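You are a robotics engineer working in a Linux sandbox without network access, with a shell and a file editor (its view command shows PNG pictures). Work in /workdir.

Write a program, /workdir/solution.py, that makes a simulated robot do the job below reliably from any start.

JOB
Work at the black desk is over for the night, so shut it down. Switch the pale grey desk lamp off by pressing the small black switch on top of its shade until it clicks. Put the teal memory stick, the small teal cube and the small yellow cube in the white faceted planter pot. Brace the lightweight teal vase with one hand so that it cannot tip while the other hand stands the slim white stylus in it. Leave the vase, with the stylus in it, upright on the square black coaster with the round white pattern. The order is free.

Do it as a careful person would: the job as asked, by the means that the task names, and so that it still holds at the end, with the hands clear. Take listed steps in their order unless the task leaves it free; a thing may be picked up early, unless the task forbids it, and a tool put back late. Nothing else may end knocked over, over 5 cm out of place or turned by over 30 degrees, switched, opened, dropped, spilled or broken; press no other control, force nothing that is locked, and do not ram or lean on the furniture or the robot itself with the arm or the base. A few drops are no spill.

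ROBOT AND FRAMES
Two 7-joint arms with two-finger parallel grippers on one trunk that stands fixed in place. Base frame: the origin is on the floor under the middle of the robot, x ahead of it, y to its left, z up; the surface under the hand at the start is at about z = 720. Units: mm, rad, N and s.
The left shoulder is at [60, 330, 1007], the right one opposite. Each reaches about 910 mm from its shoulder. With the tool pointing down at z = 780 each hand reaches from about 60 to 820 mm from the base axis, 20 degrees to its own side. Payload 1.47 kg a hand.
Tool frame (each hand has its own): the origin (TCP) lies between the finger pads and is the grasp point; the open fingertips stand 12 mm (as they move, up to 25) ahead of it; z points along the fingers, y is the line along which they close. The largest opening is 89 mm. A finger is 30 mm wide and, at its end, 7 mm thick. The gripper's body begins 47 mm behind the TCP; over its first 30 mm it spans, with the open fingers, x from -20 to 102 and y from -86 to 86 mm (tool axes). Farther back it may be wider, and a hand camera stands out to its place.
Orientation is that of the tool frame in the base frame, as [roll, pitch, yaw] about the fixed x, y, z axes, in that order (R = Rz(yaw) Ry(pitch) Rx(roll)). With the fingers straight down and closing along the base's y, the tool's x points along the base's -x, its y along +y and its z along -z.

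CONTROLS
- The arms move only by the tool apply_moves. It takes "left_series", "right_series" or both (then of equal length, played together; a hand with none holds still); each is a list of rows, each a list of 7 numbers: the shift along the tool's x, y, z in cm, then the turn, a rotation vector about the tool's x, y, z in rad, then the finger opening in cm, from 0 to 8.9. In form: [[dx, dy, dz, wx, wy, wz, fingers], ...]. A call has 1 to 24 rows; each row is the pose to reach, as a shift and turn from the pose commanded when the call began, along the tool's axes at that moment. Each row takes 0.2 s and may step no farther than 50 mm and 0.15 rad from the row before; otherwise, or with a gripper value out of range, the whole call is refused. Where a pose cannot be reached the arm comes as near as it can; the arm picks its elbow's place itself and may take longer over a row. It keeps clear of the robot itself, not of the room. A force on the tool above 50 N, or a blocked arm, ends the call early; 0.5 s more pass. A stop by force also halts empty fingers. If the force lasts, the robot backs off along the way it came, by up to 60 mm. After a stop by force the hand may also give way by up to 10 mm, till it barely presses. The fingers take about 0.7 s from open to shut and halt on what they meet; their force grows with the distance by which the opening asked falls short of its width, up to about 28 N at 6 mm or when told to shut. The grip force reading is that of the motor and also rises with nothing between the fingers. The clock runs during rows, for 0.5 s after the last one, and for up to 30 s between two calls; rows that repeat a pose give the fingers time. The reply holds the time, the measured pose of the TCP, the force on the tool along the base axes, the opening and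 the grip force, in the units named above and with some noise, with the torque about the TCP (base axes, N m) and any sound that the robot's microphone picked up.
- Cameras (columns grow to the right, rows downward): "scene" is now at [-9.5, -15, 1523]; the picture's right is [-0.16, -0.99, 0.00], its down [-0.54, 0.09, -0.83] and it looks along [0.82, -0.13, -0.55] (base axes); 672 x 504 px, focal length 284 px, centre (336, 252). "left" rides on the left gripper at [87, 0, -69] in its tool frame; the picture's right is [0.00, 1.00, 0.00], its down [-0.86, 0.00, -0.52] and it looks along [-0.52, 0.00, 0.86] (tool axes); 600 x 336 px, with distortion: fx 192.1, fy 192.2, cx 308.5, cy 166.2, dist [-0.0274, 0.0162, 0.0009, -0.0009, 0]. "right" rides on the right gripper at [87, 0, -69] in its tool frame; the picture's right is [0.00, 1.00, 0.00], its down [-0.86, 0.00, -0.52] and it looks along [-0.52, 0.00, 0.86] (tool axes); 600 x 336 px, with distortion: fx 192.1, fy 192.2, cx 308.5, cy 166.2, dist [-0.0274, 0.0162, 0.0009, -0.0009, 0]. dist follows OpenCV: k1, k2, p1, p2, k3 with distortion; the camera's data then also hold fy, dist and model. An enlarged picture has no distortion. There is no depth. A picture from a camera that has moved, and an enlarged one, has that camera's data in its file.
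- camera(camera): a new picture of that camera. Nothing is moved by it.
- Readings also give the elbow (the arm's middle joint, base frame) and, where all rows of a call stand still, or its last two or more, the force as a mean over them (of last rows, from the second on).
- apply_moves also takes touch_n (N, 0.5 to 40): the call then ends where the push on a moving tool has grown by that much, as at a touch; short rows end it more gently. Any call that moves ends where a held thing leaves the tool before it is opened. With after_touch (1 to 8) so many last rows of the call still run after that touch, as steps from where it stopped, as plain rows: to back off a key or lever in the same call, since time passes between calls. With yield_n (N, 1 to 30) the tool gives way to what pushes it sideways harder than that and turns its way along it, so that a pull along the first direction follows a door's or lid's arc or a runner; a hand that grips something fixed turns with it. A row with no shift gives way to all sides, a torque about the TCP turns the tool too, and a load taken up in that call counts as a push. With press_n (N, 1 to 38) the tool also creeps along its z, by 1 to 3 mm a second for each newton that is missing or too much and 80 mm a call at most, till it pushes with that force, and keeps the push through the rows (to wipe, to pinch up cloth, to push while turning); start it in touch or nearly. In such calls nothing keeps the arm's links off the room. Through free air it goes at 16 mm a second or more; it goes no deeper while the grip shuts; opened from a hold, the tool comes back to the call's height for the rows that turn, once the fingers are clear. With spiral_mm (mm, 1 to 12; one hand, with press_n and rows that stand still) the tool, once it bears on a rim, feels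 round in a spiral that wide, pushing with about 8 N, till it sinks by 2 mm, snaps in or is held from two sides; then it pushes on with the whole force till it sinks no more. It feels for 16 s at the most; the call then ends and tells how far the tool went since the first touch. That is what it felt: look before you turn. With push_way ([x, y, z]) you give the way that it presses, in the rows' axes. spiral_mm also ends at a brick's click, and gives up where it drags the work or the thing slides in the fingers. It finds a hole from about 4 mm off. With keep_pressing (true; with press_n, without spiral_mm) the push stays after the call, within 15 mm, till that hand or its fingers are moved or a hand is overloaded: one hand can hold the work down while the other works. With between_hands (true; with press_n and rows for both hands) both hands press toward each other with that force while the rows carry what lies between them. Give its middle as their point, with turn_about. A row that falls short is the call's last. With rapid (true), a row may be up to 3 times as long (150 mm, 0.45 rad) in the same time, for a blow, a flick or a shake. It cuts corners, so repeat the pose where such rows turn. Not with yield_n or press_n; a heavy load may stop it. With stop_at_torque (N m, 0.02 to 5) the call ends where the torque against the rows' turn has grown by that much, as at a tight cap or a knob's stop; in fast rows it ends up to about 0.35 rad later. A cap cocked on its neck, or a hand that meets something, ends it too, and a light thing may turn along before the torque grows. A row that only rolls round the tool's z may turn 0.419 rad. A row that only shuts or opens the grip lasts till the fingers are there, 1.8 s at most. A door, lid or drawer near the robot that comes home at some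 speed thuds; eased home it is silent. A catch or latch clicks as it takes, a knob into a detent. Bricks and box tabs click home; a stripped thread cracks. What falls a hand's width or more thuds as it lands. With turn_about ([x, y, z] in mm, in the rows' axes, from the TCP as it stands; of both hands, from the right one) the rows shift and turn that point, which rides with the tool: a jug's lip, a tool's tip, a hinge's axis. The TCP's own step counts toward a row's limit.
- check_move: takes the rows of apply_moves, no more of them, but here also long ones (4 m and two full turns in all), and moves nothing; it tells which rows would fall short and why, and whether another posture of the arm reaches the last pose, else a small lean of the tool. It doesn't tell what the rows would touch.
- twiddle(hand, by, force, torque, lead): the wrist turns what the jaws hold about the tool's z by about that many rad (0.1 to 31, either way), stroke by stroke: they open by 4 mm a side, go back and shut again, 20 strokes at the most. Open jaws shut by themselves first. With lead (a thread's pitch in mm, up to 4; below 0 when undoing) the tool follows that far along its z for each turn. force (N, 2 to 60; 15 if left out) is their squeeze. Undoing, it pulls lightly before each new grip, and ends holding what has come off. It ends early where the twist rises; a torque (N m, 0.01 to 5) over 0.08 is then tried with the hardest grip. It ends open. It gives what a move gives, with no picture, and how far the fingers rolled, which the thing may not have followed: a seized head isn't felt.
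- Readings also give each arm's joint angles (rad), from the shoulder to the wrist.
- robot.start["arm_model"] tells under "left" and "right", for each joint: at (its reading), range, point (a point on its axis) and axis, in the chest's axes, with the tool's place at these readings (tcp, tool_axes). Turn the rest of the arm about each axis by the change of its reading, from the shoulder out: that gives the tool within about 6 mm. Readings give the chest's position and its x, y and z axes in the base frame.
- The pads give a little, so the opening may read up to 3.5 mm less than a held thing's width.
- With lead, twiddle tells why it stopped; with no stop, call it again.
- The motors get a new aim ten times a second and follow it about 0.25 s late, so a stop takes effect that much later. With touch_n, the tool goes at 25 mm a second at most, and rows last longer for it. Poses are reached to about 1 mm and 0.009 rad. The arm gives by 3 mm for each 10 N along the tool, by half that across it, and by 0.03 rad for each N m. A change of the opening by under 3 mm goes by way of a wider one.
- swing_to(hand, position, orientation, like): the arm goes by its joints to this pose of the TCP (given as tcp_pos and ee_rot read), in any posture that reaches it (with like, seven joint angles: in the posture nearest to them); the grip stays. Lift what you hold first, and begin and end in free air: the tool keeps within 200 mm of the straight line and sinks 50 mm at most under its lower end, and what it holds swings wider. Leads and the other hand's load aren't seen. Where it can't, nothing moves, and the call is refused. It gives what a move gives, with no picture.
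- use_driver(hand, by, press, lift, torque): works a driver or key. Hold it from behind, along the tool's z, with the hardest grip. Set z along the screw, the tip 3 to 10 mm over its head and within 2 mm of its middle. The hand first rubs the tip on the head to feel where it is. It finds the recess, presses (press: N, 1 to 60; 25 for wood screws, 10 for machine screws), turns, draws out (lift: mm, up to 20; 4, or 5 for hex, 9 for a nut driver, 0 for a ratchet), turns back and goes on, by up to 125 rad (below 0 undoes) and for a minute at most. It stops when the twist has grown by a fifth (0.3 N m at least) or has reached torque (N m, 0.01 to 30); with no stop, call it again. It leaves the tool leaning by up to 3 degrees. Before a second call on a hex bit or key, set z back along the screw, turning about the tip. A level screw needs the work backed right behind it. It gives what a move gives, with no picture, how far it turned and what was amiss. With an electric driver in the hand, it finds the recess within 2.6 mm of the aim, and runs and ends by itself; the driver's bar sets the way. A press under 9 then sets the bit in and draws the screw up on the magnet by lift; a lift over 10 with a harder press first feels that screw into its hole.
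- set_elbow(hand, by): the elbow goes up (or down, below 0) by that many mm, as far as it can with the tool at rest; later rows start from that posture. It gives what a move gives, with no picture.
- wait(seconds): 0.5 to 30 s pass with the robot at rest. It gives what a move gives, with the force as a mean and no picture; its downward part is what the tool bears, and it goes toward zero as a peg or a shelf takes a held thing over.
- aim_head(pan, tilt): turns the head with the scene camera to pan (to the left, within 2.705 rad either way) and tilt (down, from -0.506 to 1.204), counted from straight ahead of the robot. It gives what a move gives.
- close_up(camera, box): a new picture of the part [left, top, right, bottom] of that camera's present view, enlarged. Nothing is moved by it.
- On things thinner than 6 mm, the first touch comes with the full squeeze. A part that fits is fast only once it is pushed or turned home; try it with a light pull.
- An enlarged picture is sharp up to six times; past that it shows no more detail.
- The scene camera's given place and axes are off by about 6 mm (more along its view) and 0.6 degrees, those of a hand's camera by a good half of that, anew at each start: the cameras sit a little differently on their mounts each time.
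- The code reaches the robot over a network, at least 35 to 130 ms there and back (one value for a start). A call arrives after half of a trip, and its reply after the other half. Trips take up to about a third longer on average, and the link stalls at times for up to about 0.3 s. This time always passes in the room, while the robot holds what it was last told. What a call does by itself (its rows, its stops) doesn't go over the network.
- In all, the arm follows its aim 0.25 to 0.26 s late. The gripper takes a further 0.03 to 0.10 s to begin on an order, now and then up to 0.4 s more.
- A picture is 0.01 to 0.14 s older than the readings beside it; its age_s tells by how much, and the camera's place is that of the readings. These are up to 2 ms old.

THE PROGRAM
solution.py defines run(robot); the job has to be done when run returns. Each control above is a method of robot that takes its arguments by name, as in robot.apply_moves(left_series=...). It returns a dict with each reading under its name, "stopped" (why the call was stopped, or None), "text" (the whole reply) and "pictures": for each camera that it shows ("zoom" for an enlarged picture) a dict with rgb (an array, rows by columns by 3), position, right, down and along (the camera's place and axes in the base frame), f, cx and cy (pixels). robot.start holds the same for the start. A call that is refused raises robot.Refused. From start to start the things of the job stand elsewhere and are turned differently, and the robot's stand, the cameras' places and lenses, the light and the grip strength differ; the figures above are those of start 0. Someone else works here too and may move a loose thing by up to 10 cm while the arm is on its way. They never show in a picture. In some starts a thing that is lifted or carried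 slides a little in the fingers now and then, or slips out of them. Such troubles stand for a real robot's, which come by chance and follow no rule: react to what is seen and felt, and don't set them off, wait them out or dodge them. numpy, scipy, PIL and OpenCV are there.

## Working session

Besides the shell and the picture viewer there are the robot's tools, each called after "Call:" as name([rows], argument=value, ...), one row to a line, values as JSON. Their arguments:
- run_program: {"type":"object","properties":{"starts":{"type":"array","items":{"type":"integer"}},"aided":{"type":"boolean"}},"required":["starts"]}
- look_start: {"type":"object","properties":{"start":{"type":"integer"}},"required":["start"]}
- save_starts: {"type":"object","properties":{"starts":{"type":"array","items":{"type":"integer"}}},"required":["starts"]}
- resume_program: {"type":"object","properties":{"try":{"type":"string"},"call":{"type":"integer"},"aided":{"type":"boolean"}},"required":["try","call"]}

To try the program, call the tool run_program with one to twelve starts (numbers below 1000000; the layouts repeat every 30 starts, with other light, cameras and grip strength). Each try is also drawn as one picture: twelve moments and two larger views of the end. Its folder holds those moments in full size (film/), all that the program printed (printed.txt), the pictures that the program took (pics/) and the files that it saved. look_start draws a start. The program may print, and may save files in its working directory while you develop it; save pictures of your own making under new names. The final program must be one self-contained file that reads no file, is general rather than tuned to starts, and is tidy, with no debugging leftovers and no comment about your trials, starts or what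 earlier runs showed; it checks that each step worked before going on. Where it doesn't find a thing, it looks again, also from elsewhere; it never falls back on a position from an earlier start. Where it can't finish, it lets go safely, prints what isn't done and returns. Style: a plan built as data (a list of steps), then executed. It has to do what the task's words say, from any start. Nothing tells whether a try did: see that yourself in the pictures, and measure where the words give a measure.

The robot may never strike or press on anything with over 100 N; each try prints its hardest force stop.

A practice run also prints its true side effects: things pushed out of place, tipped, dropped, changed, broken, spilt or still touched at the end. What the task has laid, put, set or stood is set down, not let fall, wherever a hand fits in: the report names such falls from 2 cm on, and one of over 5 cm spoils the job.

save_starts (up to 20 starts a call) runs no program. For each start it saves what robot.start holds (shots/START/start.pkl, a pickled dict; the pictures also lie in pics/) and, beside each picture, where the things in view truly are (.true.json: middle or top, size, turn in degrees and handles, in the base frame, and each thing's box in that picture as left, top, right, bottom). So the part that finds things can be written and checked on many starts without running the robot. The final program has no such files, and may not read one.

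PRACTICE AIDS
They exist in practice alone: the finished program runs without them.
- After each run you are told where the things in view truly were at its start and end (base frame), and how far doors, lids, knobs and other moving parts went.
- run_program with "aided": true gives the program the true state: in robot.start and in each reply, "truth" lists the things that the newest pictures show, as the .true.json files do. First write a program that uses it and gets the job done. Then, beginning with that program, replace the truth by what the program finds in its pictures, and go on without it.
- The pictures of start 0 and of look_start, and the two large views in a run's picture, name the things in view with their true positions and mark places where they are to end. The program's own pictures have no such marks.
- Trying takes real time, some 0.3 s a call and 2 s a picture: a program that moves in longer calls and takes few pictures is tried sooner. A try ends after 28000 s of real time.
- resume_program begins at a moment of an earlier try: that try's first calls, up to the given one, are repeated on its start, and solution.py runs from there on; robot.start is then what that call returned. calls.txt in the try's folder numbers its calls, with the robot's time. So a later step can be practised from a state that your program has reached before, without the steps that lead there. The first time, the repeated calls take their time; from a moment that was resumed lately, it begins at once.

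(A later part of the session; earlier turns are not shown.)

View /tmp/all272.png

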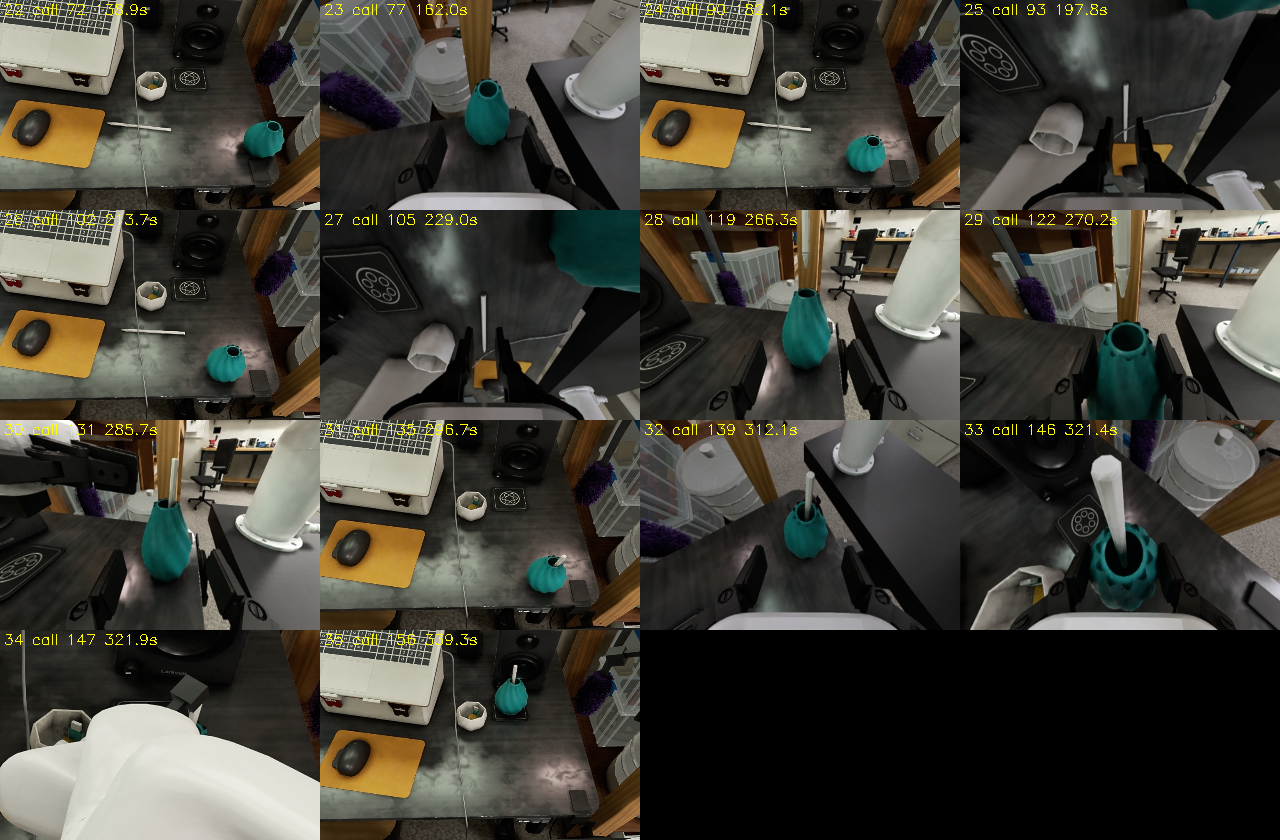

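View /tmp/all283.png

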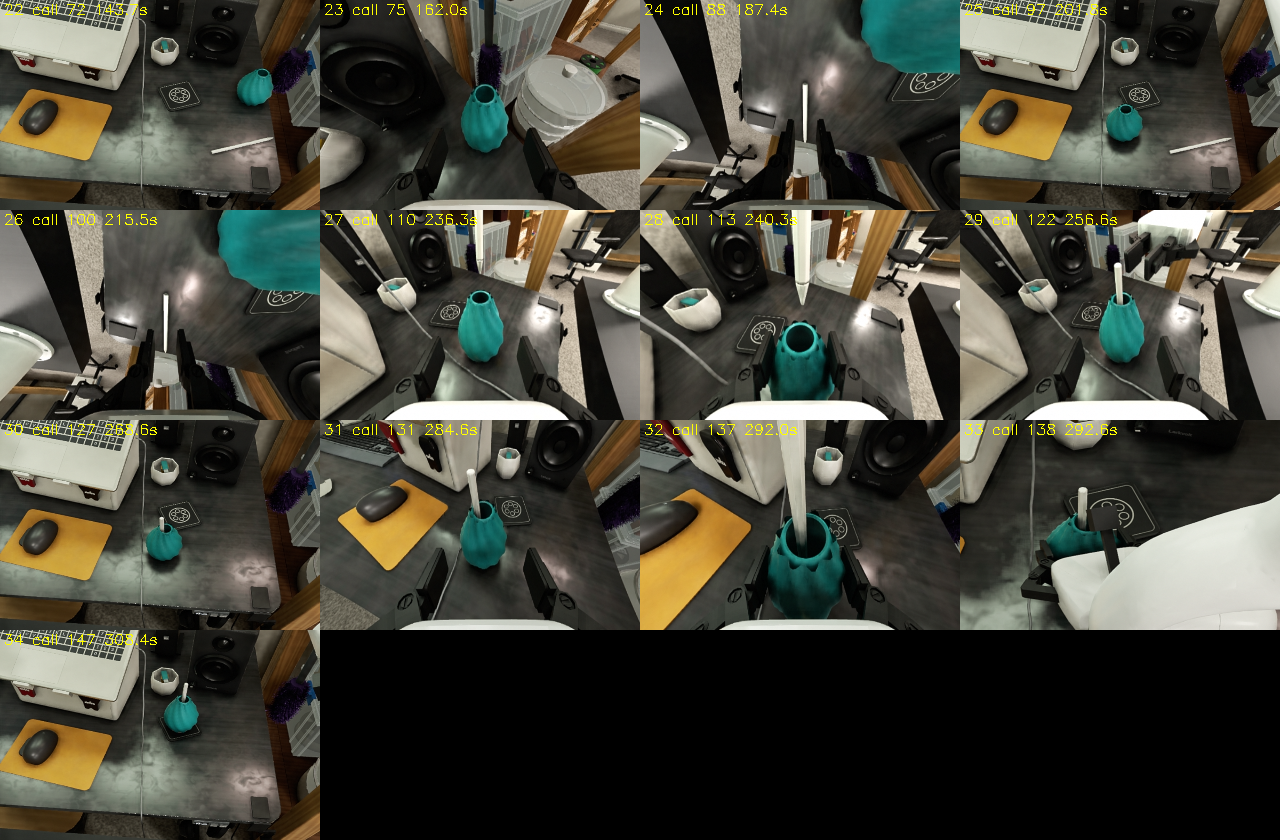

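View /tmp/all281.png

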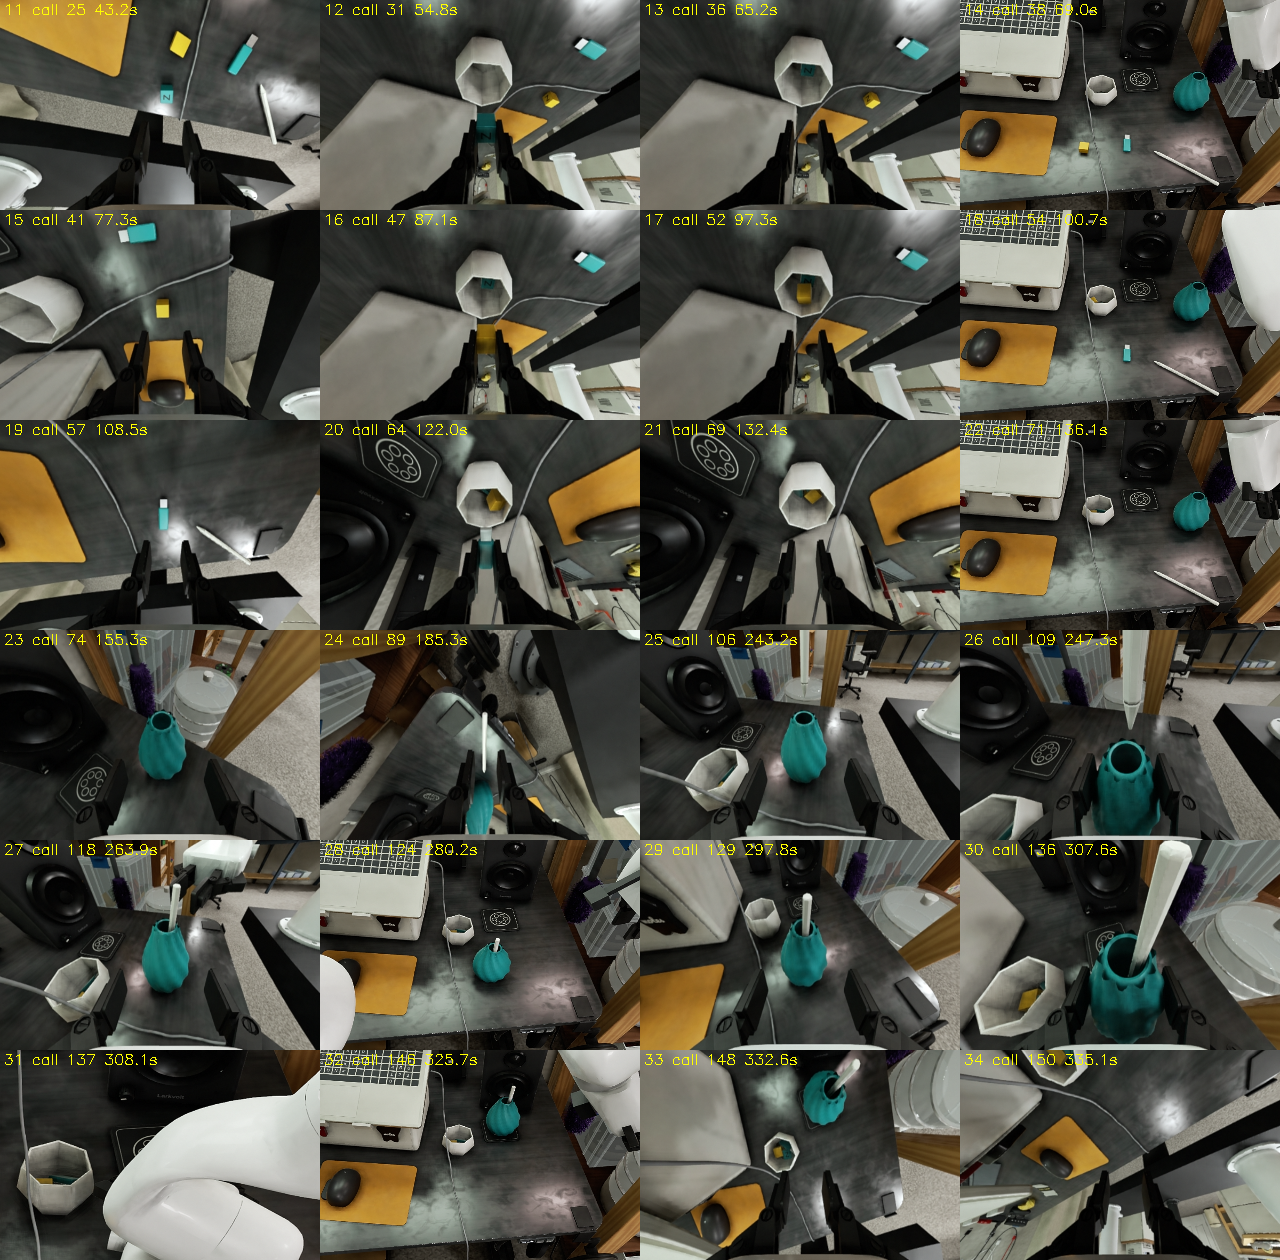

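Call:
run_program(starts=[291,293,294,295,296,297,298,299,271,277,280,284])

```text
start 291: the program ran to its end; ended at 264 s after 133 calls; force stops 0; side effects: none; picture: runs/033_start291/film.png
truly, at the start (base frame, mm): memory stick middle [411.0, -142.0, 724.0], turned 152.0 degrees; printed planter middle [520.0, -150.0, 752.0], turned -90.0 degrees; test cube middle [350.0, -5.0, 731.0], turned -121.0 degrees; test cube middle [412.0, 4.0, 731.0], turned -143.0 degrees; printed vase middle [466.0, -278.0, 780.0], turned 112.0 degrees; stylus middle [345.0, -170.0, 724.0], turned 99.0 degrees; coaster middle [638.0, -156.0, 722.0], turned -98.0 degrees; nozzle box middle [398.0, -575.0, 1074.0], turned -86.0 degrees; masking tape roll middle [525.0, -615.0, 1080.0], turned -90.0 degrees
truly, at the end (base frame, mm): memory stick middle [520.0, -148.0, 772.0], turned 30.0 degrees; printed planter middle [520.0, -150.0, 752.0], turned -90.0 degrees; test cube middle [521.0, -149.0, 757.0], turned -120.0 degrees; printed vase middle [639.0, -155.0, 784.0], turned 152.0 degrees; stylus middle [640.0, -149.0, 811.0], turned -104.0 degrees; coaster middle [638.0, -156.0, 722.0], turned -98.0 degrees; nozzle box middle [398.0, -575.0, 1074.0], turned -86.0 degrees; mouse middle [462.0, 211.0, 745.0], turned -104.0 degrees; snack wrapper middle [410.0, 470.0, 723.0]; magnet clip middle [612.0, 262.0, 818.0], turned -102.0 degrees; desk up button middle [276.0, -264.0, 688.0], slid to -0.0 (shut 0.0, open 2.0); desk down button middle [276.0, -242.0, 688.0], slid to -0.0 (shut 0.0, open 2.0); laptop middle [653.0, 156.0, 949.0], turned -102.0 degrees; mouse pad middle [450.0, 163.0, 721.0], turned -101.0 degrees; magnet clip middle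 [574.0, 83.0, 818.0], turned -102.0 degrees
truly, parts that move: desk lamp head turns from -25 (shut) to 30 (open) degrees: 28 at the start, 28 to 28 on the way, 28 at the end; filament printer print head slides from 0 (shut) to 200 (open) mm: 0.2 at the start, 0.2 to 0.2 on the way, 0.2 at the end; desk lamp switch slides from 0 (shut) to 2 (open) mm: -0 at the start, -0 to 1.4 on the way, -0 at the end; desk lamp arm turns from -40 (shut) to 10 (open) degrees: -25 at the start, -25.1 to -25 on the way, -25.1 at the end; desk down button slides from 0 (shut) to 2 (open) mm: -0 at the start, -0 to -0 on the way, -0 at the end; desk up button slides from 0 (shut) to 2 (open) mm: -0 at the start, -0 to -0 on the way, -0 at the end; powered speaker volume dial turns from 0 (shut) to 210 (open) degrees: 0 at the start, 0 to 0 on the way, 0 at the end; game console power button slides from 0 (shut) to 2 (open) mm: -0 at the start, -0 to -0 on the way, -0 at the end
The desk is shut down.

start 293: the program ran to its end; ended at 283 s after 140 calls; force stops 0; side effects: none; picture: runs/033_start293/film.png
truly, at the start (base frame, mm): memory stick middle [360.0, 87.0, 724.0], turned -8.0 degrees; printed planter middle [497.0, 16.0, 752.0], turned 5.0 degrees; test cube middle [290.0, 51.0, 731.0], turned -7.0 degrees; test cube middle [256.0, 162.0, 731.0], turned 134.0 degrees; printed vase middle [465.0, -234.0, 780.0], turned -29.0 degrees; stylus middle [323.0, -143.0, 724.0], turned -115.0 degrees; coaster middle [582.0, -234.0, 722.0], turned 93.0 degrees; nozzle box middle [348.0, -475.0, 1074.0], turned -86.0 degrees; masking tape roll middle [475.0, -515.0, 1080.0], turned -90.0 degrees; laptop middle [603.0, 256.0, 949.0], turned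 -102.0 degrees; laptop lid middle [708.0, 234.0, 1131.0], turned to 113.0 degrees (shut 0.0, open 130.0); filament printer power button middle [528.0, -680.0, 1089.0], slid to -0.0 (shut 0.0, open 2.0); filament printer print head middle [709.0, -495.0, 1331.0], slid to 0.2 (shut 0.0, open 200.0)
truly, at the end (base frame, mm): memory stick middle [502.0, 19.0, 772.0], turned 180.0 degrees; printed planter middle [499.0, 19.0, 752.0], turned 7.0 degrees; test cube middle [507.0, 19.0, 757.0], turned -180.0 degrees; printed vase middle [583.0, -235.0, 784.0], turned -30.0 degrees; stylus middle [589.0, -236.0, 811.0], turned -15.0 degrees; coaster middle [582.0, -234.0, 722.0], turned 93.0 degrees; nozzle box middle [348.0, -475.0, 1074.0], turned -86.0 degrees; masking tape roll middle [475.0, -515.0, 1080.0], turned -90.0 degrees; laptop middle [603.0, 256.0, 949.0], turned -102.0 degrees; mouse middle [412.0, 311.0, 745.0], turned -104.0 degrees; magnet clip middle [562.0, 362.0, 818.0], turned -102.0 degrees; magnet clip middle [524.0, 183.0, 818.0], turned -102.0 degrees; mouse pad middle [400.0, 263.0, 721.0], turned -101.0 degrees; laptop lid middle [708.0, 234.0, 1131.0], turned to 113.0 degrees (shut 0.0, open 130.0); laptop stand middle [623.0, 252.0, 869.0], turned -102.0 degrees; snack wrapper middle [360.0, 570.0, 723.0]
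truly, parts that move: laptop lid turns from 0 (shut) to 130 (open) degrees: 113 at the start, 113 to 113 on the way, 113 at the end; filament printer power button slides from 0 (shut) to 2 (open) mm: -0 at the start, -0 to -0 on the way, -0 at the end; filament printer print head slides from 0 (shut) to 200 (open) mm: 0.2 at the start, 0.2 to 0.2 on the way, 0.2 at the end; desk lamp head turns from -25 (shut) to 30 (open) degrees: 28 at the start, 28 to 28.1 on the way, 28.1 at the end; desk lamp arm turns from -40 (shut) to 10 (open) degrees: -25 at the start, -25.1 to -25 on the way, -25.1 at the end; desk lamp switch slides from 0 (shut) to 2 (open) mm: -0 at the start, -0 to 1.4 on the way, -0 at the end; desk down button slides from 0 (shut) to 2 (open) mm: -0 at the start, -0 to -0 on the way, -0 at the end; desk up button slides from 0 (shut) to 2 (open) mm: -0 at the start, -0 to -0 on the way, -0 at the end
The desk is shut down.

start 294: the program ran to its end; ended at 235 s after 122 calls; force stops 0; side effects: none; picture: runs/033_start294/film.png
truly, at the start (base frame, mm): memory stick middle [399.0, -77.0, 724.0], turned -119.0 degrees; printed planter middle [505.0, -124.0, 752.0], turned -176.0 degrees; test cube middle [457.0, -49.0, 731.0], turned 68.0 degrees; test cube middle [658.0, -52.0, 731.0], turned -99.0 degrees; printed vase middle [485.0, -261.0, 780.0], turned -22.0 degrees; stylus middle [323.0, -101.0, 724.0], turned -76.0 degrees; coaster middle [640.0, -160.0, 722.0], turned -90.0 degrees; nozzle box middle [398.0, -525.0, 1074.0], turned -86.0 degrees; masking tape roll middle [525.0, -565.0, 1080.0], turned -90.0 degrees; laptop middle [653.0, 206.0, 949.0], turned -102.0 degrees
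truly, at the end (base frame, mm): memory stick middle [506.0, -127.0, 772.0], turned -40.0 degrees; printed planter middle [505.0, -124.0, 752.0], turned -176.0 degrees; test cube middle [500.0, -126.0, 757.0], turned -139.0 degrees; printed vase middle [644.0, -163.0, 784.0], turned -22.0 degrees; stylus middle [647.0, -158.0, 811.0], turned 44.0 degrees; coaster middle [640.0, -160.0, 722.0], turned -90.0 degrees; nozzle box middle [398.0, -525.0, 1074.0], turned -86.0 degrees; masking tape roll middle [525.0, -565.0, 1080.0], turned -90.0 degrees; mouse middle [462.0, 261.0, 745.0], turned -104.0 degrees; laptop middle [653.0, 206.0, 949.0], turned -102.0 degrees; magnet clip middle [612.0, 312.0, 818.0], turned -102.0 degrees; mouse pad middle [450.0, 213.0, 721.0], turned -101.0 degrees; desk up button middle [276.0, -214.0, 688.0], slid to -0.0 (shut 0.0, open 2.0); snack wrapper middle [410.0, 520.0, 723.0]; magnet clip middle [574.0, 133.0, 818.0], turned -102.0 degrees; desk down button middle [276.0, -192.0, 688.0], slid to -0.0 (shut 0.0, open 2.0)
truly, parts that move: desk lamp head turns from -25 (shut) to 30 (open) degrees: 28 at the start, 28 to 28.1 on the way, 28.1 at the end; filament printer print head slides from 0 (shut) to 200 (open) mm: 0.2 at the start, 0.2 to 0.2 on the way, 0.2 at the end; desk lamp switch slides from 0 (shut) to 2 (open) mm: -0 at the start, -0 to 1.5 on the way, -0 at the end; desk lamp arm turns from -40 (shut) to 10 (open) degrees: -25 at the start, -25 to -25 on the way, -25 at the end; powered speaker volume dial turns from 0 (shut) to 210 (open) degrees: 0 at the start, 0 to 0 on the way, 0 at the end; desk down button slides from 0 (shut) to 2 (open) mm: -0 at the start, -0 to -0 on the way, -0 at the end; desk up button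 slides from 0 (shut) to 2 (open) mm: -0 at the start, -0 to -0 on the way, -0 at the end; game console power button slides from 0 (shut) to 2 (open) mm: -0 at the start, -0 to -0 on the way, -0 at the end
The desk is shut down.

start 295: the program ran to its end; ended at 235 s after 124 calls; force stops 0; side effects: none; picture: runs/033_start295/film.png
truly, at the start (base frame, mm): memory stick middle [344.0, -49.0, 724.0], turned 45.0 degrees; printed planter middle [473.0, -175.0, 752.0], turned 110.0 degrees; test cube middle [256.0, 35.0, 731.0], turned -88.0 degrees; test cube middle [591.0, -62.0, 731.0], turned 158.0 degrees; printed vase middle [341.0, -289.0, 780.0], turned -41.0 degrees; stylus middle [300.0, -120.0, 724.0], turned 173.0 degrees; coaster middle [587.0, -207.0, 722.0], turned -97.0 degrees; nozzle box middle [348.0, -525.0, 1074.0], turned -86.0 degrees; masking tape roll middle [475.0, -565.0, 1080.0], turned -90.0 degrees; laptop middle [603.0, 206.0, 949.0], turned -102.0 degrees; laptop lid middle [708.0, 184.0, 1131.0], turned to 113.0 degrees (shut 0.0, open 130.0); filament printer print head middle [709.0, -545.0, 1331.0], slid to 0.2 (shut 0.0, open 200.0)
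truly, at the end (base frame, mm): memory stick middle [474.0, -175.0, 772.0], turned -10.0 degrees; printed planter middle [473.0, -175.0, 752.0], turned 110.0 degrees; test cube middle [474.0, -176.0, 757.0], turned 140.0 degrees; printed vase middle [590.0, -207.0, 784.0], turned -2.0 degrees; stylus middle [595.0, -208.0, 811.0], turned -5.0 degrees; coaster middle [587.0, -207.0, 722.0], turned -97.0 degrees; nozzle box middle [348.0, -525.0, 1074.0], turned -86.0 degrees; masking tape roll middle [475.0, -565.0, 1080.0], turned -90.0 degrees; laptop middle [603.0, 206.0, 949.0], turned -102.0 degrees; magnet clip middle [562.0, 312.0, 818.0], turned -102.0 degrees; mouse middle [412.0, 261.0, 745.0], turned -104.0 degrees; mouse pad middle [400.0, 213.0, 721.0], turned -101.0 degrees; magnet clip middle [524.0, 133.0, 818.0], turned -102.0 degrees; snack wrapper middle [360.0, 520.0, 723.0]; laptop lid middle [708.0, 184.0, 1131.0], turned to 113.0 degrees (shut 0.0, open 130.0); laptop stand middle [623.0, 202.0, 869.0], turned -102.0 degrees
truly, parts that move: laptop lid turns from 0 (shut) to 130 (open) degrees: 113 at the start, 113 to 113 on the way, 113 at the end; filament printer print head slides from 0 (shut) to 200 (open) mm: 0.2 at the start, 0.2 to 0.2 on the way, 0.2 at the end; desk lamp head turns from -25 (shut) to 30 (open) degrees: 28 at the start, 28 to 28 on the way, 28 at the end; desk lamp switch slides from 0 (shut) to 2 (open) mm: -0 at the start, -0 to 1.5 on the way, -0 at the end; desk lamp arm turns from -40 (shut) to 10 (open) degrees: -25 at the start, -25 to -25 on the way, -25 at the end; desk up button slides from 0 (shut) to 2 (open) mm: -0 at the start, -0 to -0 on the way, -0 at the end; desk down button slides from 0 (shut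) to 2 (open) mm: -0 at the start, -0 to -0 on the way, -0 at the end; powered speaker volume dial turns from 0 (shut) to 210 (open) degrees: 0 at the start, 0 to 0 on the way, 0 at the end
The desk is shut down.

start 296: the program ran to its end; ended at 281 s after 138 calls; force stops 0; side effects: none; picture: runs/033_start296/film.png
truly, at the start (base frame, mm): memory stick middle [349.0, -197.0, 724.0], turned -115.0 degrees; printed planter middle [579.0, -344.0, 752.0], turned 131.0 degrees; test cube middle [300.0, -191.0, 731.0], turned 159.0 degrees; test cube middle [476.0, -76.0, 731.0], turned -162.0 degrees; printed vase middle [460.0, -300.0, 780.0], turned -90.0 degrees; stylus middle [323.0, -370.0, 724.0], turned -180.0 degrees; coaster middle [479.0, -173.0, 722.0], turned 77.0 degrees; nozzle box middle [348.0, -575.0, 1074.0], turned -86.0 degrees; masking tape roll middle [475.0, -615.0, 1080.0], turned -90.0 degrees; laptop middle [603.0, 156.0, 949.0], turned -102.0 degrees; laptop lid middle [708.0, 134.0, 1131.0], turned to 113.0 degrees (shut 0.0, open 130.0); desk lamp head middle [748.0, -219.0, 1303.0], turned to 28.0 degrees (shut -25.0, open 30.0)
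truly, at the end (base frame, mm): memory stick middle [579.0, -342.0, 772.0], turned 50.0 degrees; printed planter middle [579.0, -344.0, 752.0], turned 130.0 degrees; test cube middle [581.0, -339.0, 757.0], turned 148.0 degrees; printed vase middle [482.0, -171.0, 784.0], turned -151.0 degrees; stylus middle [488.0, -173.0, 811.0], turned -175.0 degrees; coaster middle [479.0, -173.0, 722.0], turned 76.0 degrees; nozzle box middle [348.0, -575.0, 1074.0], turned -86.0 degrees; magnet clip middle [562.0, 262.0, 818.0], turned -102.0 degrees; laptop middle [603.0, 156.0, 949.0], turned -102.0 degrees; mouse middle [412.0, 211.0, 745.0], turned -104.0 degrees; masking tape roll middle [475.0, -615.0, 1080.0], turned -90.0 degrees; snack wrapper middle [360.0, 470.0, 723.0]; mouse pad middle [400.0, 163.0, 721.0], turned -101.0 degrees; magnet clip middle [524.0, 83.0, 818.0], turned -102.0 degrees; laptop stand middle [623.0, 152.0, 869.0], turned -102.0 degrees; laptop lid middle [708.0, 134.0, 1131.0], turned to 113.0 degrees (shut 0.0, open 130.0)
truly, parts that move: laptop lid turns from 0 (shut) to 130 (open) degrees: 113 at the start, 113 to 113 on the way, 113 at the end; desk lamp head turns from -25 (shut) to 30 (open) degrees: 28 at the start, 28 to 28.1 on the way, 28.1 at the end; filament printer print head slides from 0 (shut) to 200 (open) mm: 0.2 at the start, 0.2 to 0.2 on the way, 0.2 at the end; desk lamp switch slides from 0 (shut) to 2 (open) mm: -0 at the start, -0 to 1.3 on the way, -0 at the end; desk lamp arm turns from -40 (shut) to 10 (open) degrees: -25 at the start, -25.1 to -25 on the way, -25.1 at the end; desk down button slides from 0 (shut) to 2 (open) mm: -0 at the start, -0 to -0 on the way, -0 at the end; desk up button slides from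 0 (shut) to 2 (open) mm: -0 at the start, -0 to -0 on the way, -0 at the end; powered speaker volume dial turns from 0 (shut) to 210 (open) degrees: 0 at the start, 0 to 0 on the way, 0 at the end
The desk is shut down.

start 297: the program ran to its end; ended at 320 s after 166 calls; force stops 0; side effects: none; picture: runs/033_start297/film.png
truly, at the start (base frame, mm): memory stick middle [397.0, 71.0, 724.0], turned -149.0 degrees; printed planter middle [416.0, -34.0, 752.0], turned 138.0 degrees; test cube middle [269.0, -12.0, 731.0], turned -142.0 degrees; test cube middle [558.0, -17.0, 731.0], turned 88.0 degrees; printed vase middle [460.0, -200.0, 780.0], turned -90.0 degrees; stylus middle [323.0, -176.0, 724.0], turned 146.0 degrees; coaster middle [569.0, -208.0, 722.0], turned -96.0 degrees; nozzle box middle [348.0, -475.0, 1074.0], turned -86.0 degrees; masking tape roll middle [475.0, -515.0, 1080.0], turned -90.0 degrees; laptop middle [603.0, 256.0, 949.0], turned -102.0 degrees; laptop lid middle [708.0, 234.0, 1131.0], turned to 113.0 degrees (shut 0.0, open 130.0); filament printer power button middle [528.0, -680.0, 1089.0], slid to -0.0 (shut 0.0, open 2.0); filament printer print head middle [709.0, -495.0, 1331.0], slid to 0.2 (shut 0.0, open 200.0)
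truly, at the end (base frame, mm): memory stick middle [413.0, -33.0, 772.0], turned -180.0 degrees; printed planter middle [416.0, -34.0, 752.0], turned 138.0 degrees; test cube middle [415.0, -33.0, 757.0], turned 109.0 degrees; printed vase middle [570.0, -210.0, 784.0], turned -108.0 degrees; stylus middle [567.0, -215.0, 811.0], turned 48.0 degrees; coaster middle [569.0, -208.0, 722.0], turned -96.0 degrees; nozzle box middle [348.0, -475.0, 1074.0], turned -86.0 degrees; masking tape roll middle [475.0, -515.0, 1080.0], turned -90.0 degrees; laptop middle [603.0, 256.0, 949.0], turned -102.0 degrees; mouse middle [412.0, 311.0, 745.0], turned -104.0 degrees; magnet clip middle [562.0, 362.0, 818.0], turned -102.0 degrees; magnet clip middle [524.0, 183.0, 818.0], turned -102.0 degrees; mouse pad middle [400.0, 263.0, 721.0], turned -101.0 degrees; laptop lid middle [708.0, 234.0, 1131.0], turned to 113.0 degrees (shut 0.0, open 130.0); laptop stand middle [623.0, 252.0, 869.0], turned -102.0 degrees; filament printer power button middle [528.0, -680.0, 1089.0], slid to -0.0 (shut 0.0, open 2.0)
truly, parts that move: laptop lid turns from 0 (shut) to 130 (open) degrees: 113 at the start, 113 to 113 on the way, 113 at the end; filament printer power button slides from 0 (shut) to 2 (open) mm: -0 at the start, -0 to -0 on the way, -0 at the end; filament printer print head slides from 0 (shut) to 200 (open) mm: 0.2 at the start, 0.2 to 0.2 on the way, 0.2 at the end; desk lamp head turns from -25 (shut) to 30 (open) degrees: 28 at the start, 28 to 28.1 on the way, 28.1 at the end; desk lamp arm turns from -40 (shut) to 10 (open) degrees: -25 at the start, -25.2 to -25 on the way, -25.2 at the end; desk lamp switch slides from 0 (shut) to 2 (open) mm: -0 at the start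, -0 to 1.2 on the way, -0 at the end; desk down button slides from 0 (shut) to 2 (open) mm: -0 at the start, -0 to -0 on the way, -0 at the end; desk up button slides from 0 (shut) to 2 (open) mm: -0 at the start, -0 to -0 on the way, -0 at the end
Setback: the right hand did not arrive: stopped in row 3 (right hand): the held thing left the tool; the commanded pose is now the measured one.
Setback: the vase slides in the fingers.
The desk is shut down.

start 298: the program ran to its end; ended at 297 s after 145 calls; force stops 0; side effects: none; picture: runs/033_start298/film.png
truly, at the start (base frame, mm): memory stick middle [394.0, -37.0, 724.0], turned 118.0 degrees; printed planter middle [460.0, -151.0, 752.0], turned -30.0 degrees; test cube middle [401.0, 48.0, 731.0], turned -48.0 degrees; test cube middle [241.0, 145.0, 731.0], turned 80.0 degrees; printed vase middle [572.0, -264.0, 780.0], turned 89.0 degrees; stylus middle [276.0, -145.0, 724.0], turned -99.0 degrees; coaster middle [590.0, -160.0, 722.0], turned -90.0 degrees; nozzle box middle [348.0, -525.0, 1074.0], turned -86.0 degrees; masking tape roll middle [475.0, -565.0, 1080.0], turned -90.0 degrees; laptop middle [603.0, 206.0, 949.0], turned -102.0 degrees; laptop lid middle [708.0, 184.0, 1131.0], turned to 113.0 degrees (shut 0.0, open 130.0); filament printer print head middle [709.0, -545.0, 1331.0], slid to 0.2 (shut 0.0, open 200.0)
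truly, at the end (base frame, mm): memory stick middle [462.0, -152.0, 772.0], turned 10.0 degrees; printed planter middle [460.0, -151.0, 752.0], turned -30.0 degrees; test cube middle [459.0, -149.0, 735.0], turned -100.0 degrees; test cube middle [462.0, -151.0, 757.0], turned 70.0 degrees; printed vase middle [593.0, -158.0, 784.0], turned 48.0 degrees; stylus middle [599.0, -155.0, 811.0], turned 32.0 degrees; coaster middle [590.0, -160.0, 722.0], turned -90.0 degrees; nozzle box middle [348.0, -525.0, 1074.0], turned -86.0 degrees; masking tape roll middle [475.0, -565.0, 1080.0], turned -90.0 degrees; laptop middle [603.0, 206.0, 949.0], turned -102.0 degrees; magnet clip middle [562.0, 312.0, 818.0], turned -102.0 degrees; mouse middle [412.0, 261.0, 745.0], turned -104.0 degrees; mouse pad middle [400.0, 213.0, 721.0], turned -101.0 degrees; magnet clip middle [524.0, 133.0, 818.0], turned -102.0 degrees; snack wrapper middle [360.0, 520.0, 723.0]; desk up button middle [226.0, -214.0, 688.0], slid to -0.0 (shut 0.0, open 2.0)
truly, parts that move: laptop lid turns from 0 (shut) to 130 (open) degrees: 113 at the start, 113 to 113 on the way, 113 at the end; filament printer print head slides from 0 (shut) to 200 (open) mm: 0.2 at the start, 0.2 to 0.2 on the way, 0.2 at the end; desk lamp head turns from -25 (shut) to 30 (open) degrees: 28 at the start, 28 to 28.1 on the way, 28.1 at the end; desk lamp switch slides from 0 (shut) to 2 (open) mm: -0 at the start, -0 to 1.4 on the way, -0 at the end; desk lamp arm turns from -40 (shut) to 10 (open) degrees: -25 at the start, -25 to -25 on the way, -25 at the end; powered speaker volume dial turns from 0 (shut) to 210 (open) degrees: 0 at the start, 0 to 0 on the way, 0 at the end; desk down button slides from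 0 (shut) to 2 (open) mm: -0 at the start, -0 to -0 on the way, -0 at the end; desk up button slides from 0 (shut) to 2 (open) mm: -0 at the start, -0 to -0 on the way, -0 at the end
Setback: the fingers came down on something beside the yellow cube.
The desk is shut down.

start 299: the program ran to its end; ended at 287 s after 140 calls; force stops 0; side effects: none; picture: runs/033_start299/film.png
truly, at the start (base frame, mm): memory stick middle [495.0, -168.0, 724.0], turned -31.0 degrees; printed planter middle [517.0, -364.0, 752.0], turned -170.0 degrees; test cube middle [406.0, -226.0, 731.0], turned -8.0 degrees; test cube middle [496.0, -470.0, 731.0], turned -54.0 degrees; printed vase middle [368.0, -441.0, 780.0], turned 130.0 degrees; stylus middle [377.0, -344.0, 724.0], turned -135.0 degrees; coaster middle [650.0, -445.0, 722.0], turned -130.0 degrees; masking tape roll middle [219.0, -735.0, 1080.0], turned -135.0 degrees; nozzle box middle [158.0, -617.0, 1074.0], turned -131.0 degrees; filament printer power button middle [140.0, -890.0, 1089.0], slid to -0.0 (shut 0.0, open 2.0); filament printer heat button middle [101.0, -946.0, 1103.0], slid to -0.0 (shut 0.0, open 2.0); filament printer print head middle [399.0, -887.0, 1331.0], slid to 0.2 (shut 0.0, open 200.0); printed jug middle [-65.0, -854.0, 1165.0], turned -135.0 degrees; filament printer bed middle [283.0, -990.0, 1138.0], slid to 0.0 (shut -70.0, open 50.0); filament printer load button middle [73.0, -974.0, 1103.0], slid to -0.0 (shut 0.0, open 2.0); filament printer gantry arm middle [302.0, -1041.0, 1334.0], slid to -0.1 (shut -115.0, open 50.0)
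truly, at the end (base frame, mm): memory stick middle [518.0, -364.0, 772.0], turned -61.0 degrees; printed planter middle [517.0, -364.0, 752.0], turned -170.0 degrees; test cube middle [518.0, -365.0, 757.0], turned 30.0 degrees; printed vase middle [650.0, -445.0, 784.0], turned -148.0 degrees; stylus middle [651.0, -451.0, 811.0], turned -78.0 degrees; coaster middle [650.0, -445.0, 722.0], turned -131.0 degrees; nozzle box middle [158.0, -617.0, 1074.0], turned -131.0 degrees; masking tape roll middle [219.0, -735.0, 1080.0], turned -135.0 degrees
truly, parts that move: filament printer power button slides from 0 (shut) to 2 (open) mm: -0 at the start, -0 to -0 on the way, -0 at the end; filament printer heat button slides from 0 (shut) to 2 (open) mm: -0 at the start, -0 to -0 on the way, -0 at the end; filament printer print head slides from 0 (shut) to 200 (open) mm: 0.2 at the start, 0.2 to 0.2 on the way, 0.2 at the end; filament printer bed slides from -70 (shut) to 50 (open) mm: 0 at the start, 0 to 0 on the way, 0 at the end; filament printer load button slides from 0 (shut) to 2 (open) mm: -0 at the start, -0 to -0 on the way, -0 at the end; filament printer gantry arm slides from -115 (shut) to 50 (open) mm: -0.1 at the start, -0.1 to -0.1 on the way, -0.1 at the end; desk lamp head turns from -25 (shut) to 30 (open) degrees: 28 at the start, 28 to 28.3 on the way, 28.3 at the end; desk lamp arm turns from -40 (shut) to 10 (open) degrees: -25 at the start, -25 to -24.7 on the way, -24.7 at the end
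The desk is shut down.

start 271: the program ran to its end; ended at 303 s after 152 calls; force stops 0; side effects: none; picture: runs/033_start271/film.png
truly, at the start (base frame, mm): memory stick middle [410.0, 7.0, 724.0], turned -169.0 degrees; printed planter middle [493.0, -87.0, 752.0], turned 86.0 degrees; test cube middle [296.0, 39.0, 731.0], turned 56.0 degrees; test cube middle [273.0, -181.0, 731.0], turned 144.0 degrees; printed vase middle [405.0, -209.0, 780.0], turned 83.0 degrees; stylus middle [296.0, -44.0, 724.0], turned -171.0 degrees; coaster middle [590.0, -160.0, 722.0], turned -90.0 degrees; nozzle box middle [348.0, -525.0, 1074.0], turned -86.0 degrees; masking tape roll middle [475.0, -565.0, 1080.0], turned -90.0 degrees; laptop middle [603.0, 206.0, 949.0], turned -102.0 degrees; laptop lid middle [708.0, 184.0, 1131.0], turned to 113.0 degrees (shut 0.0, open 130.0); filament printer print head middle [709.0, -545.0, 1331.0], slid to 0.2 (shut 0.0, open 200.0)
truly, at the end (base frame, mm): memory stick middle [488.0, -86.0, 772.0], turned 159.0 degrees; printed planter middle [493.0, -87.0, 752.0], turned 86.0 degrees; test cube middle [495.0, -87.0, 757.0], turned 87.0 degrees; printed vase middle [590.0, -161.0, 784.0], turned 125.0 degrees; stylus middle [595.0, -158.0, 811.0], turned 23.0 degrees; coaster middle [590.0, -160.0, 722.0], turned -90.0 degrees; nozzle box middle [348.0, -525.0, 1074.0], turned -86.0 degrees; masking tape roll middle [475.0, -565.0, 1080.0], turned -90.0 degrees; laptop middle [603.0, 206.0, 949.0], turned -102.0 degrees; mouse middle [412.0, 261.0, 745.0], turned -104.0 degrees; magnet clip middle [562.0, 312.0, 818.0], turned -102.0 degrees; mouse pad middle [400.0, 213.0, 721.0],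 turned -101.0 degrees; magnet clip middle [524.0, 133.0, 818.0], turned -102.0 degrees; snack wrapper middle [360.0, 520.0, 723.0]; desk up button middle [226.0, -214.0, 688.0], slid to -0.0 (shut 0.0, open 2.0); desk down button middle [226.0, -192.0, 688.0], slid to -0.0 (shut 0.0, open 2.0)
truly, parts that move: laptop lid turns from 0 (shut) to 130 (open) degrees: 113 at the start, 113 to 113 on the way, 113 at the end; filament printer print head slides from 0 (shut) to 200 (open) mm: 0.2 at the start, 0.2 to 0.2 on the way, 0.2 at the end; desk lamp head turns from -25 (shut) to 30 (open) degrees: 28 at the start, 28 to 28 on the way, 28 at the end; desk lamp arm turns from -40 (shut) to 10 (open) degrees: -25 at the start, -25.1 to -25 on the way, -25.1 at the end; desk lamp switch slides from 0 (shut) to 2 (open) mm: -0 at the start, -0 to 1.4 on the way, -0 at the end; powered speaker volume dial turns from 0 (shut) to 210 (open) degrees: 0 at the start, 0 to 0 on the way, 0 at the end; desk down button slides from 0 (shut) to 2 (open) mm: -0 at the start, -0 to -0 on the way, -0 at the end; desk up button slides from 0 (shut) to 2 (open) mm: -0 at the start, -0 to -0 on the way, -0 at the end
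The desk is shut down.

start 277: the program ran to its end; ended at 273 s after 143 calls; force stops 0; side effects: none; picture: runs/033_start277/film.png
truly, at the start (base frame, mm): memory stick middle [348.0, -22.0, 724.0], turned -22.0 degrees; printed planter middle [489.0, -149.0, 752.0], turned -162.0 degrees; test cube middle [355.0, -93.0, 731.0], turned -28.0 degrees; test cube middle [293.0, 71.0, 731.0], turned -56.0 degrees; printed vase middle [392.0, -244.0, 780.0], turned -124.0 degrees; stylus middle [450.0, 32.0, 724.0], turned 94.0 degrees; coaster middle [634.0, -33.0, 722.0], turned 170.0 degrees; nozzle box middle [398.0, -475.0, 1074.0], turned -86.0 degrees; masking tape roll middle [525.0, -515.0, 1080.0], turned -90.0 degrees; laptop middle [653.0, 256.0, 949.0], turned -102.0 degrees
truly, at the end (base frame, mm): memory stick middle [488.0, -148.0, 772.0], turned -79.0 degrees; printed planter middle [488.0, -149.0, 752.0], turned -163.0 degrees; test cube middle [488.0, -148.0, 735.0], turned -19.0 degrees; test cube middle [487.0, -148.0, 757.0], turned -59.0 degrees; printed vase middle [635.0, -31.0, 784.0], turned 96.0 degrees; stylus middle [641.0, -31.0, 811.0], turned -20.0 degrees; coaster middle [634.0, -33.0, 722.0], turned 170.0 degrees; nozzle box middle [398.0, -475.0, 1074.0], turned -86.0 degrees; masking tape roll middle [525.0, -515.0, 1080.0], turned -90.0 degrees; mouse middle [462.0, 311.0, 745.0], turned -104.0 degrees; laptop middle [653.0, 256.0, 949.0], turned -102.0 degrees; mouse pad middle [450.0, 263.0, 721.0], turned -101.0 degrees; magnet clip middle [612.0, 362.0, 818.0], turned -102.0 degrees; magnet clip middle [574.0, 183.0, 818.0], turned -102.0 degrees; desk up button middle [276.0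, -164.0, 688.0], slid to -0.0 (shut 0.0, open 2.0); desk down button middle [276.0, -142.0, 688.0], slid to -0.0 (shut 0.0, open 2.0)
truly, parts that move: desk lamp head turns from -25 (shut) to 30 (open) degrees: 28 at the start, 28 to 28 on the way, 28 at the end; filament printer print head slides from 0 (shut) to 200 (open) mm: 0.2 at the start, 0.2 to 0.2 on the way, 0.2 at the end; desk lamp arm turns from -40 (shut) to 10 (open) degrees: -25 at the start, -25 to -25 on the way, -25 at the end; desk lamp switch slides from 0 (shut) to 2 (open) mm: -0 at the start, -0 to 1.5 on the way, -0 at the end; powered speaker volume dial turns from 0 (shut) to 210 (open) degrees: 0 at the start, 0 to 0 on the way, 0 at the end; desk down button slides from 0 (shut) to 2 (open) mm: -0 at the start, -0 to -0 on the way, -0 at the end; desk up button slides from 0 (shut) to 2 (open) mm: -0 at the start, -0 to -0 on the way, -0 at the end; game console power button slides from 0 (shut) to 2 (open) mm: -0 at the start, -0 to -0 on the way, -0 at the end
The desk is shut down.

start 280: the program ran to its end; ended at 261 s after 136 calls; force stops 0; side effects: none; picture: runs/033_start280/film.png
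truly, at the start (base frame, mm): memory stick middle [312.0, 47.0, 724.0], turned -84.0 degrees; printed planter middle [475.0, -61.0, 752.0], turned 86.0 degrees; test cube middle [350.0, 11.0, 731.0], turned -109.0 degrees; test cube middle [308.0, -133.0, 731.0], turned 4.0 degrees; printed vase middle [567.0, -289.0, 780.0], turned -18.0 degrees; stylus middle [394.0, -105.0, 724.0], turned 98.0 degrees; coaster middle [640.0, -160.0, 722.0], turned -90.0 degrees; nozzle box middle [398.0, -525.0, 1074.0], turned -86.0 degrees; masking tape roll middle [525.0, -565.0, 1080.0], turned -90.0 degrees; laptop middle [653.0, 206.0, 949.0], turned -102.0 degrees
truly, at the end (base frame, mm): memory stick middle [472.0, -61.0, 772.0], turned -30.0 degrees; printed planter middle [475.0, -61.0, 752.0], turned 86.0 degrees; test cube middle [476.0, -61.0, 757.0], turned -1.0 degrees; printed vase middle [642.0, -160.0, 784.0], turned -2.0 degrees; stylus middle [647.0, -162.0, 811.0], turned -8.0 degrees; coaster middle [640.0, -160.0, 722.0], turned -90.0 degrees; nozzle box middle [398.0, -525.0, 1074.0], turned -86.0 degrees; masking tape roll middle [525.0, -565.0, 1080.0], turned -90.0 degrees; mouse middle [462.0, 261.0, 745.0], turned -104.0 degrees; laptop middle [653.0, 206.0, 949.0], turned -102.0 degrees; magnet clip middle [612.0, 312.0, 818.0], turned -102.0 degrees; mouse pad middle [450.0, 213.0, 721.0], turned -101.0 degrees; desk up button middle [276.0, -214.0, 688.0], slid to -0.0 (shut 0.0, open 2.0); snack wrapper middle [410.0, 520.0, 723.0]; desk down button middle [276.0, -192.0, 688.0], slid to -0.0 (shut 0.0, open 2.0); magnet clip middle [574.0, 133.0, 818.0], turned -102.0 degrees
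truly, parts that move: desk lamp head turns from -25 (shut) to 30 (open) degrees: 28 at the start, 28 to 28.1 on the way, 28.1 at the end; filament printer print head slides from 0 (shut) to 200 (open) mm: 0.2 at the start, 0.2 to 0.2 on the way, 0.2 at the end; desk lamp switch slides from 0 (shut) to 2 (open) mm: -0 at the start, -0 to 1.4 on the way, -0 at the end; desk lamp arm turns from -40 (shut) to 10 (open) degrees: -25 at the start, -25.1 to -25 on the way, -25.1 at the end; desk up button slides from 0 (shut) to 2 (open) mm: -0 at the start, -0 to -0 on the way, -0 at the end; desk down button slides from 0 (shut) to 2 (open) mm: -0 at the start, -0 to -0 on the way, -0 at the end; powered speaker volume dial turns from 0 (shut) to 210 (open) degrees: 0 at the start, 0 to 0 on the way, 0 at the end; game console power button slides from 0 (shut) to 2 (open) mm: -0 at the start, -0 to -0 on the way, -0 at the end
The desk is shut down.

start 284: the program ran to its end; ended at 272 s after 132 calls; force stops 0; side effects: none; picture: runs/033_start284/film.png
truly, at the start (base frame, mm): memory stick middle [405.0, -336.0, 724.0], turned -171.0 degrees; printed planter middle [578.0, -301.0, 752.0], turned -167.0 degrees; test cube middle [432.0, -247.0, 731.0], turned -88.0 degrees; test cube middle [314.0, -96.0, 731.0], turned 65.0 degrees; printed vase middle [471.0, -443.0, 780.0], turned -14.0 degrees; stylus middle [344.0, -490.0, 724.0], turned -67.0 degrees; coaster middle [640.0, -410.0, 722.0], turned -90.0 degrees
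truly, at the end (base frame, mm): memory stick middle [576.0, -303.0, 772.0], turned -32.0 degrees; printed planter middle [578.0, -303.0, 752.0], turned -168.0 degrees; test cube middle [577.0, -297.0, 757.0], turned -2.0 degrees; printed vase middle [638.0, -406.0, 784.0], turned -11.0 degrees; stylus middle [642.0, -409.0, 811.0], turned 130.0 degrees; coaster middle [640.0, -410.0, 722.0], turned -90.0 degrees; snack wrapper middle [410.0, 270.0, 723.0]; banana middle [417.0, 496.0, 738.0]
truly, parts that move: desk lamp head turns from -25 (shut) to 30 (open) degrees: 28 at the start, 28 to 28 on the way, 28 at the end; filament printer print head slides from 0 (shut) to 200 (open) mm: 0.2 at the start, 0.2 to 0.2 on the way, 0.2 at the end; desk lamp switch slides from 0 (shut) to 2 (open) mm: -0 at the start, -0 to 1.4 on the way, -0 at the end; desk lamp arm turns from -40 (shut) to 10 (open) degrees: -25 at the start, -25 to -25 on the way, -25 at the end; desk down button slides from 0 (shut) to 2 (open) mm: -0 at the start, -0 to -0 on the way, -0 at the end; desk up button slides from 0 (shut) to 2 (open) mm: -0 at the start, -0 to -0 on the way, -0 at the end; powered speaker volume dial turns from 0 (shut) to 210 (open) degrees: 0 at the start, 0 to 0 on the way, 0 at the end; laptop power button slides from 0 (shut) to 2 (open) mm: -0 at the start, -0 to -0 on the way, -0 at the end
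Setback: the right fingers missed the yellow cube.
The desk is shut down.
```

```bash
cd /workdir && md5sum solution.py && wc -l solution.py && python3 dev/verify.py 033 && ls /tmp/verify*.png
```

```text
ab011f74266bb17a766af508afcdb550  solution.py
2053 solution.py
/tmp/verify0.png
/tmp/verify1.png
```

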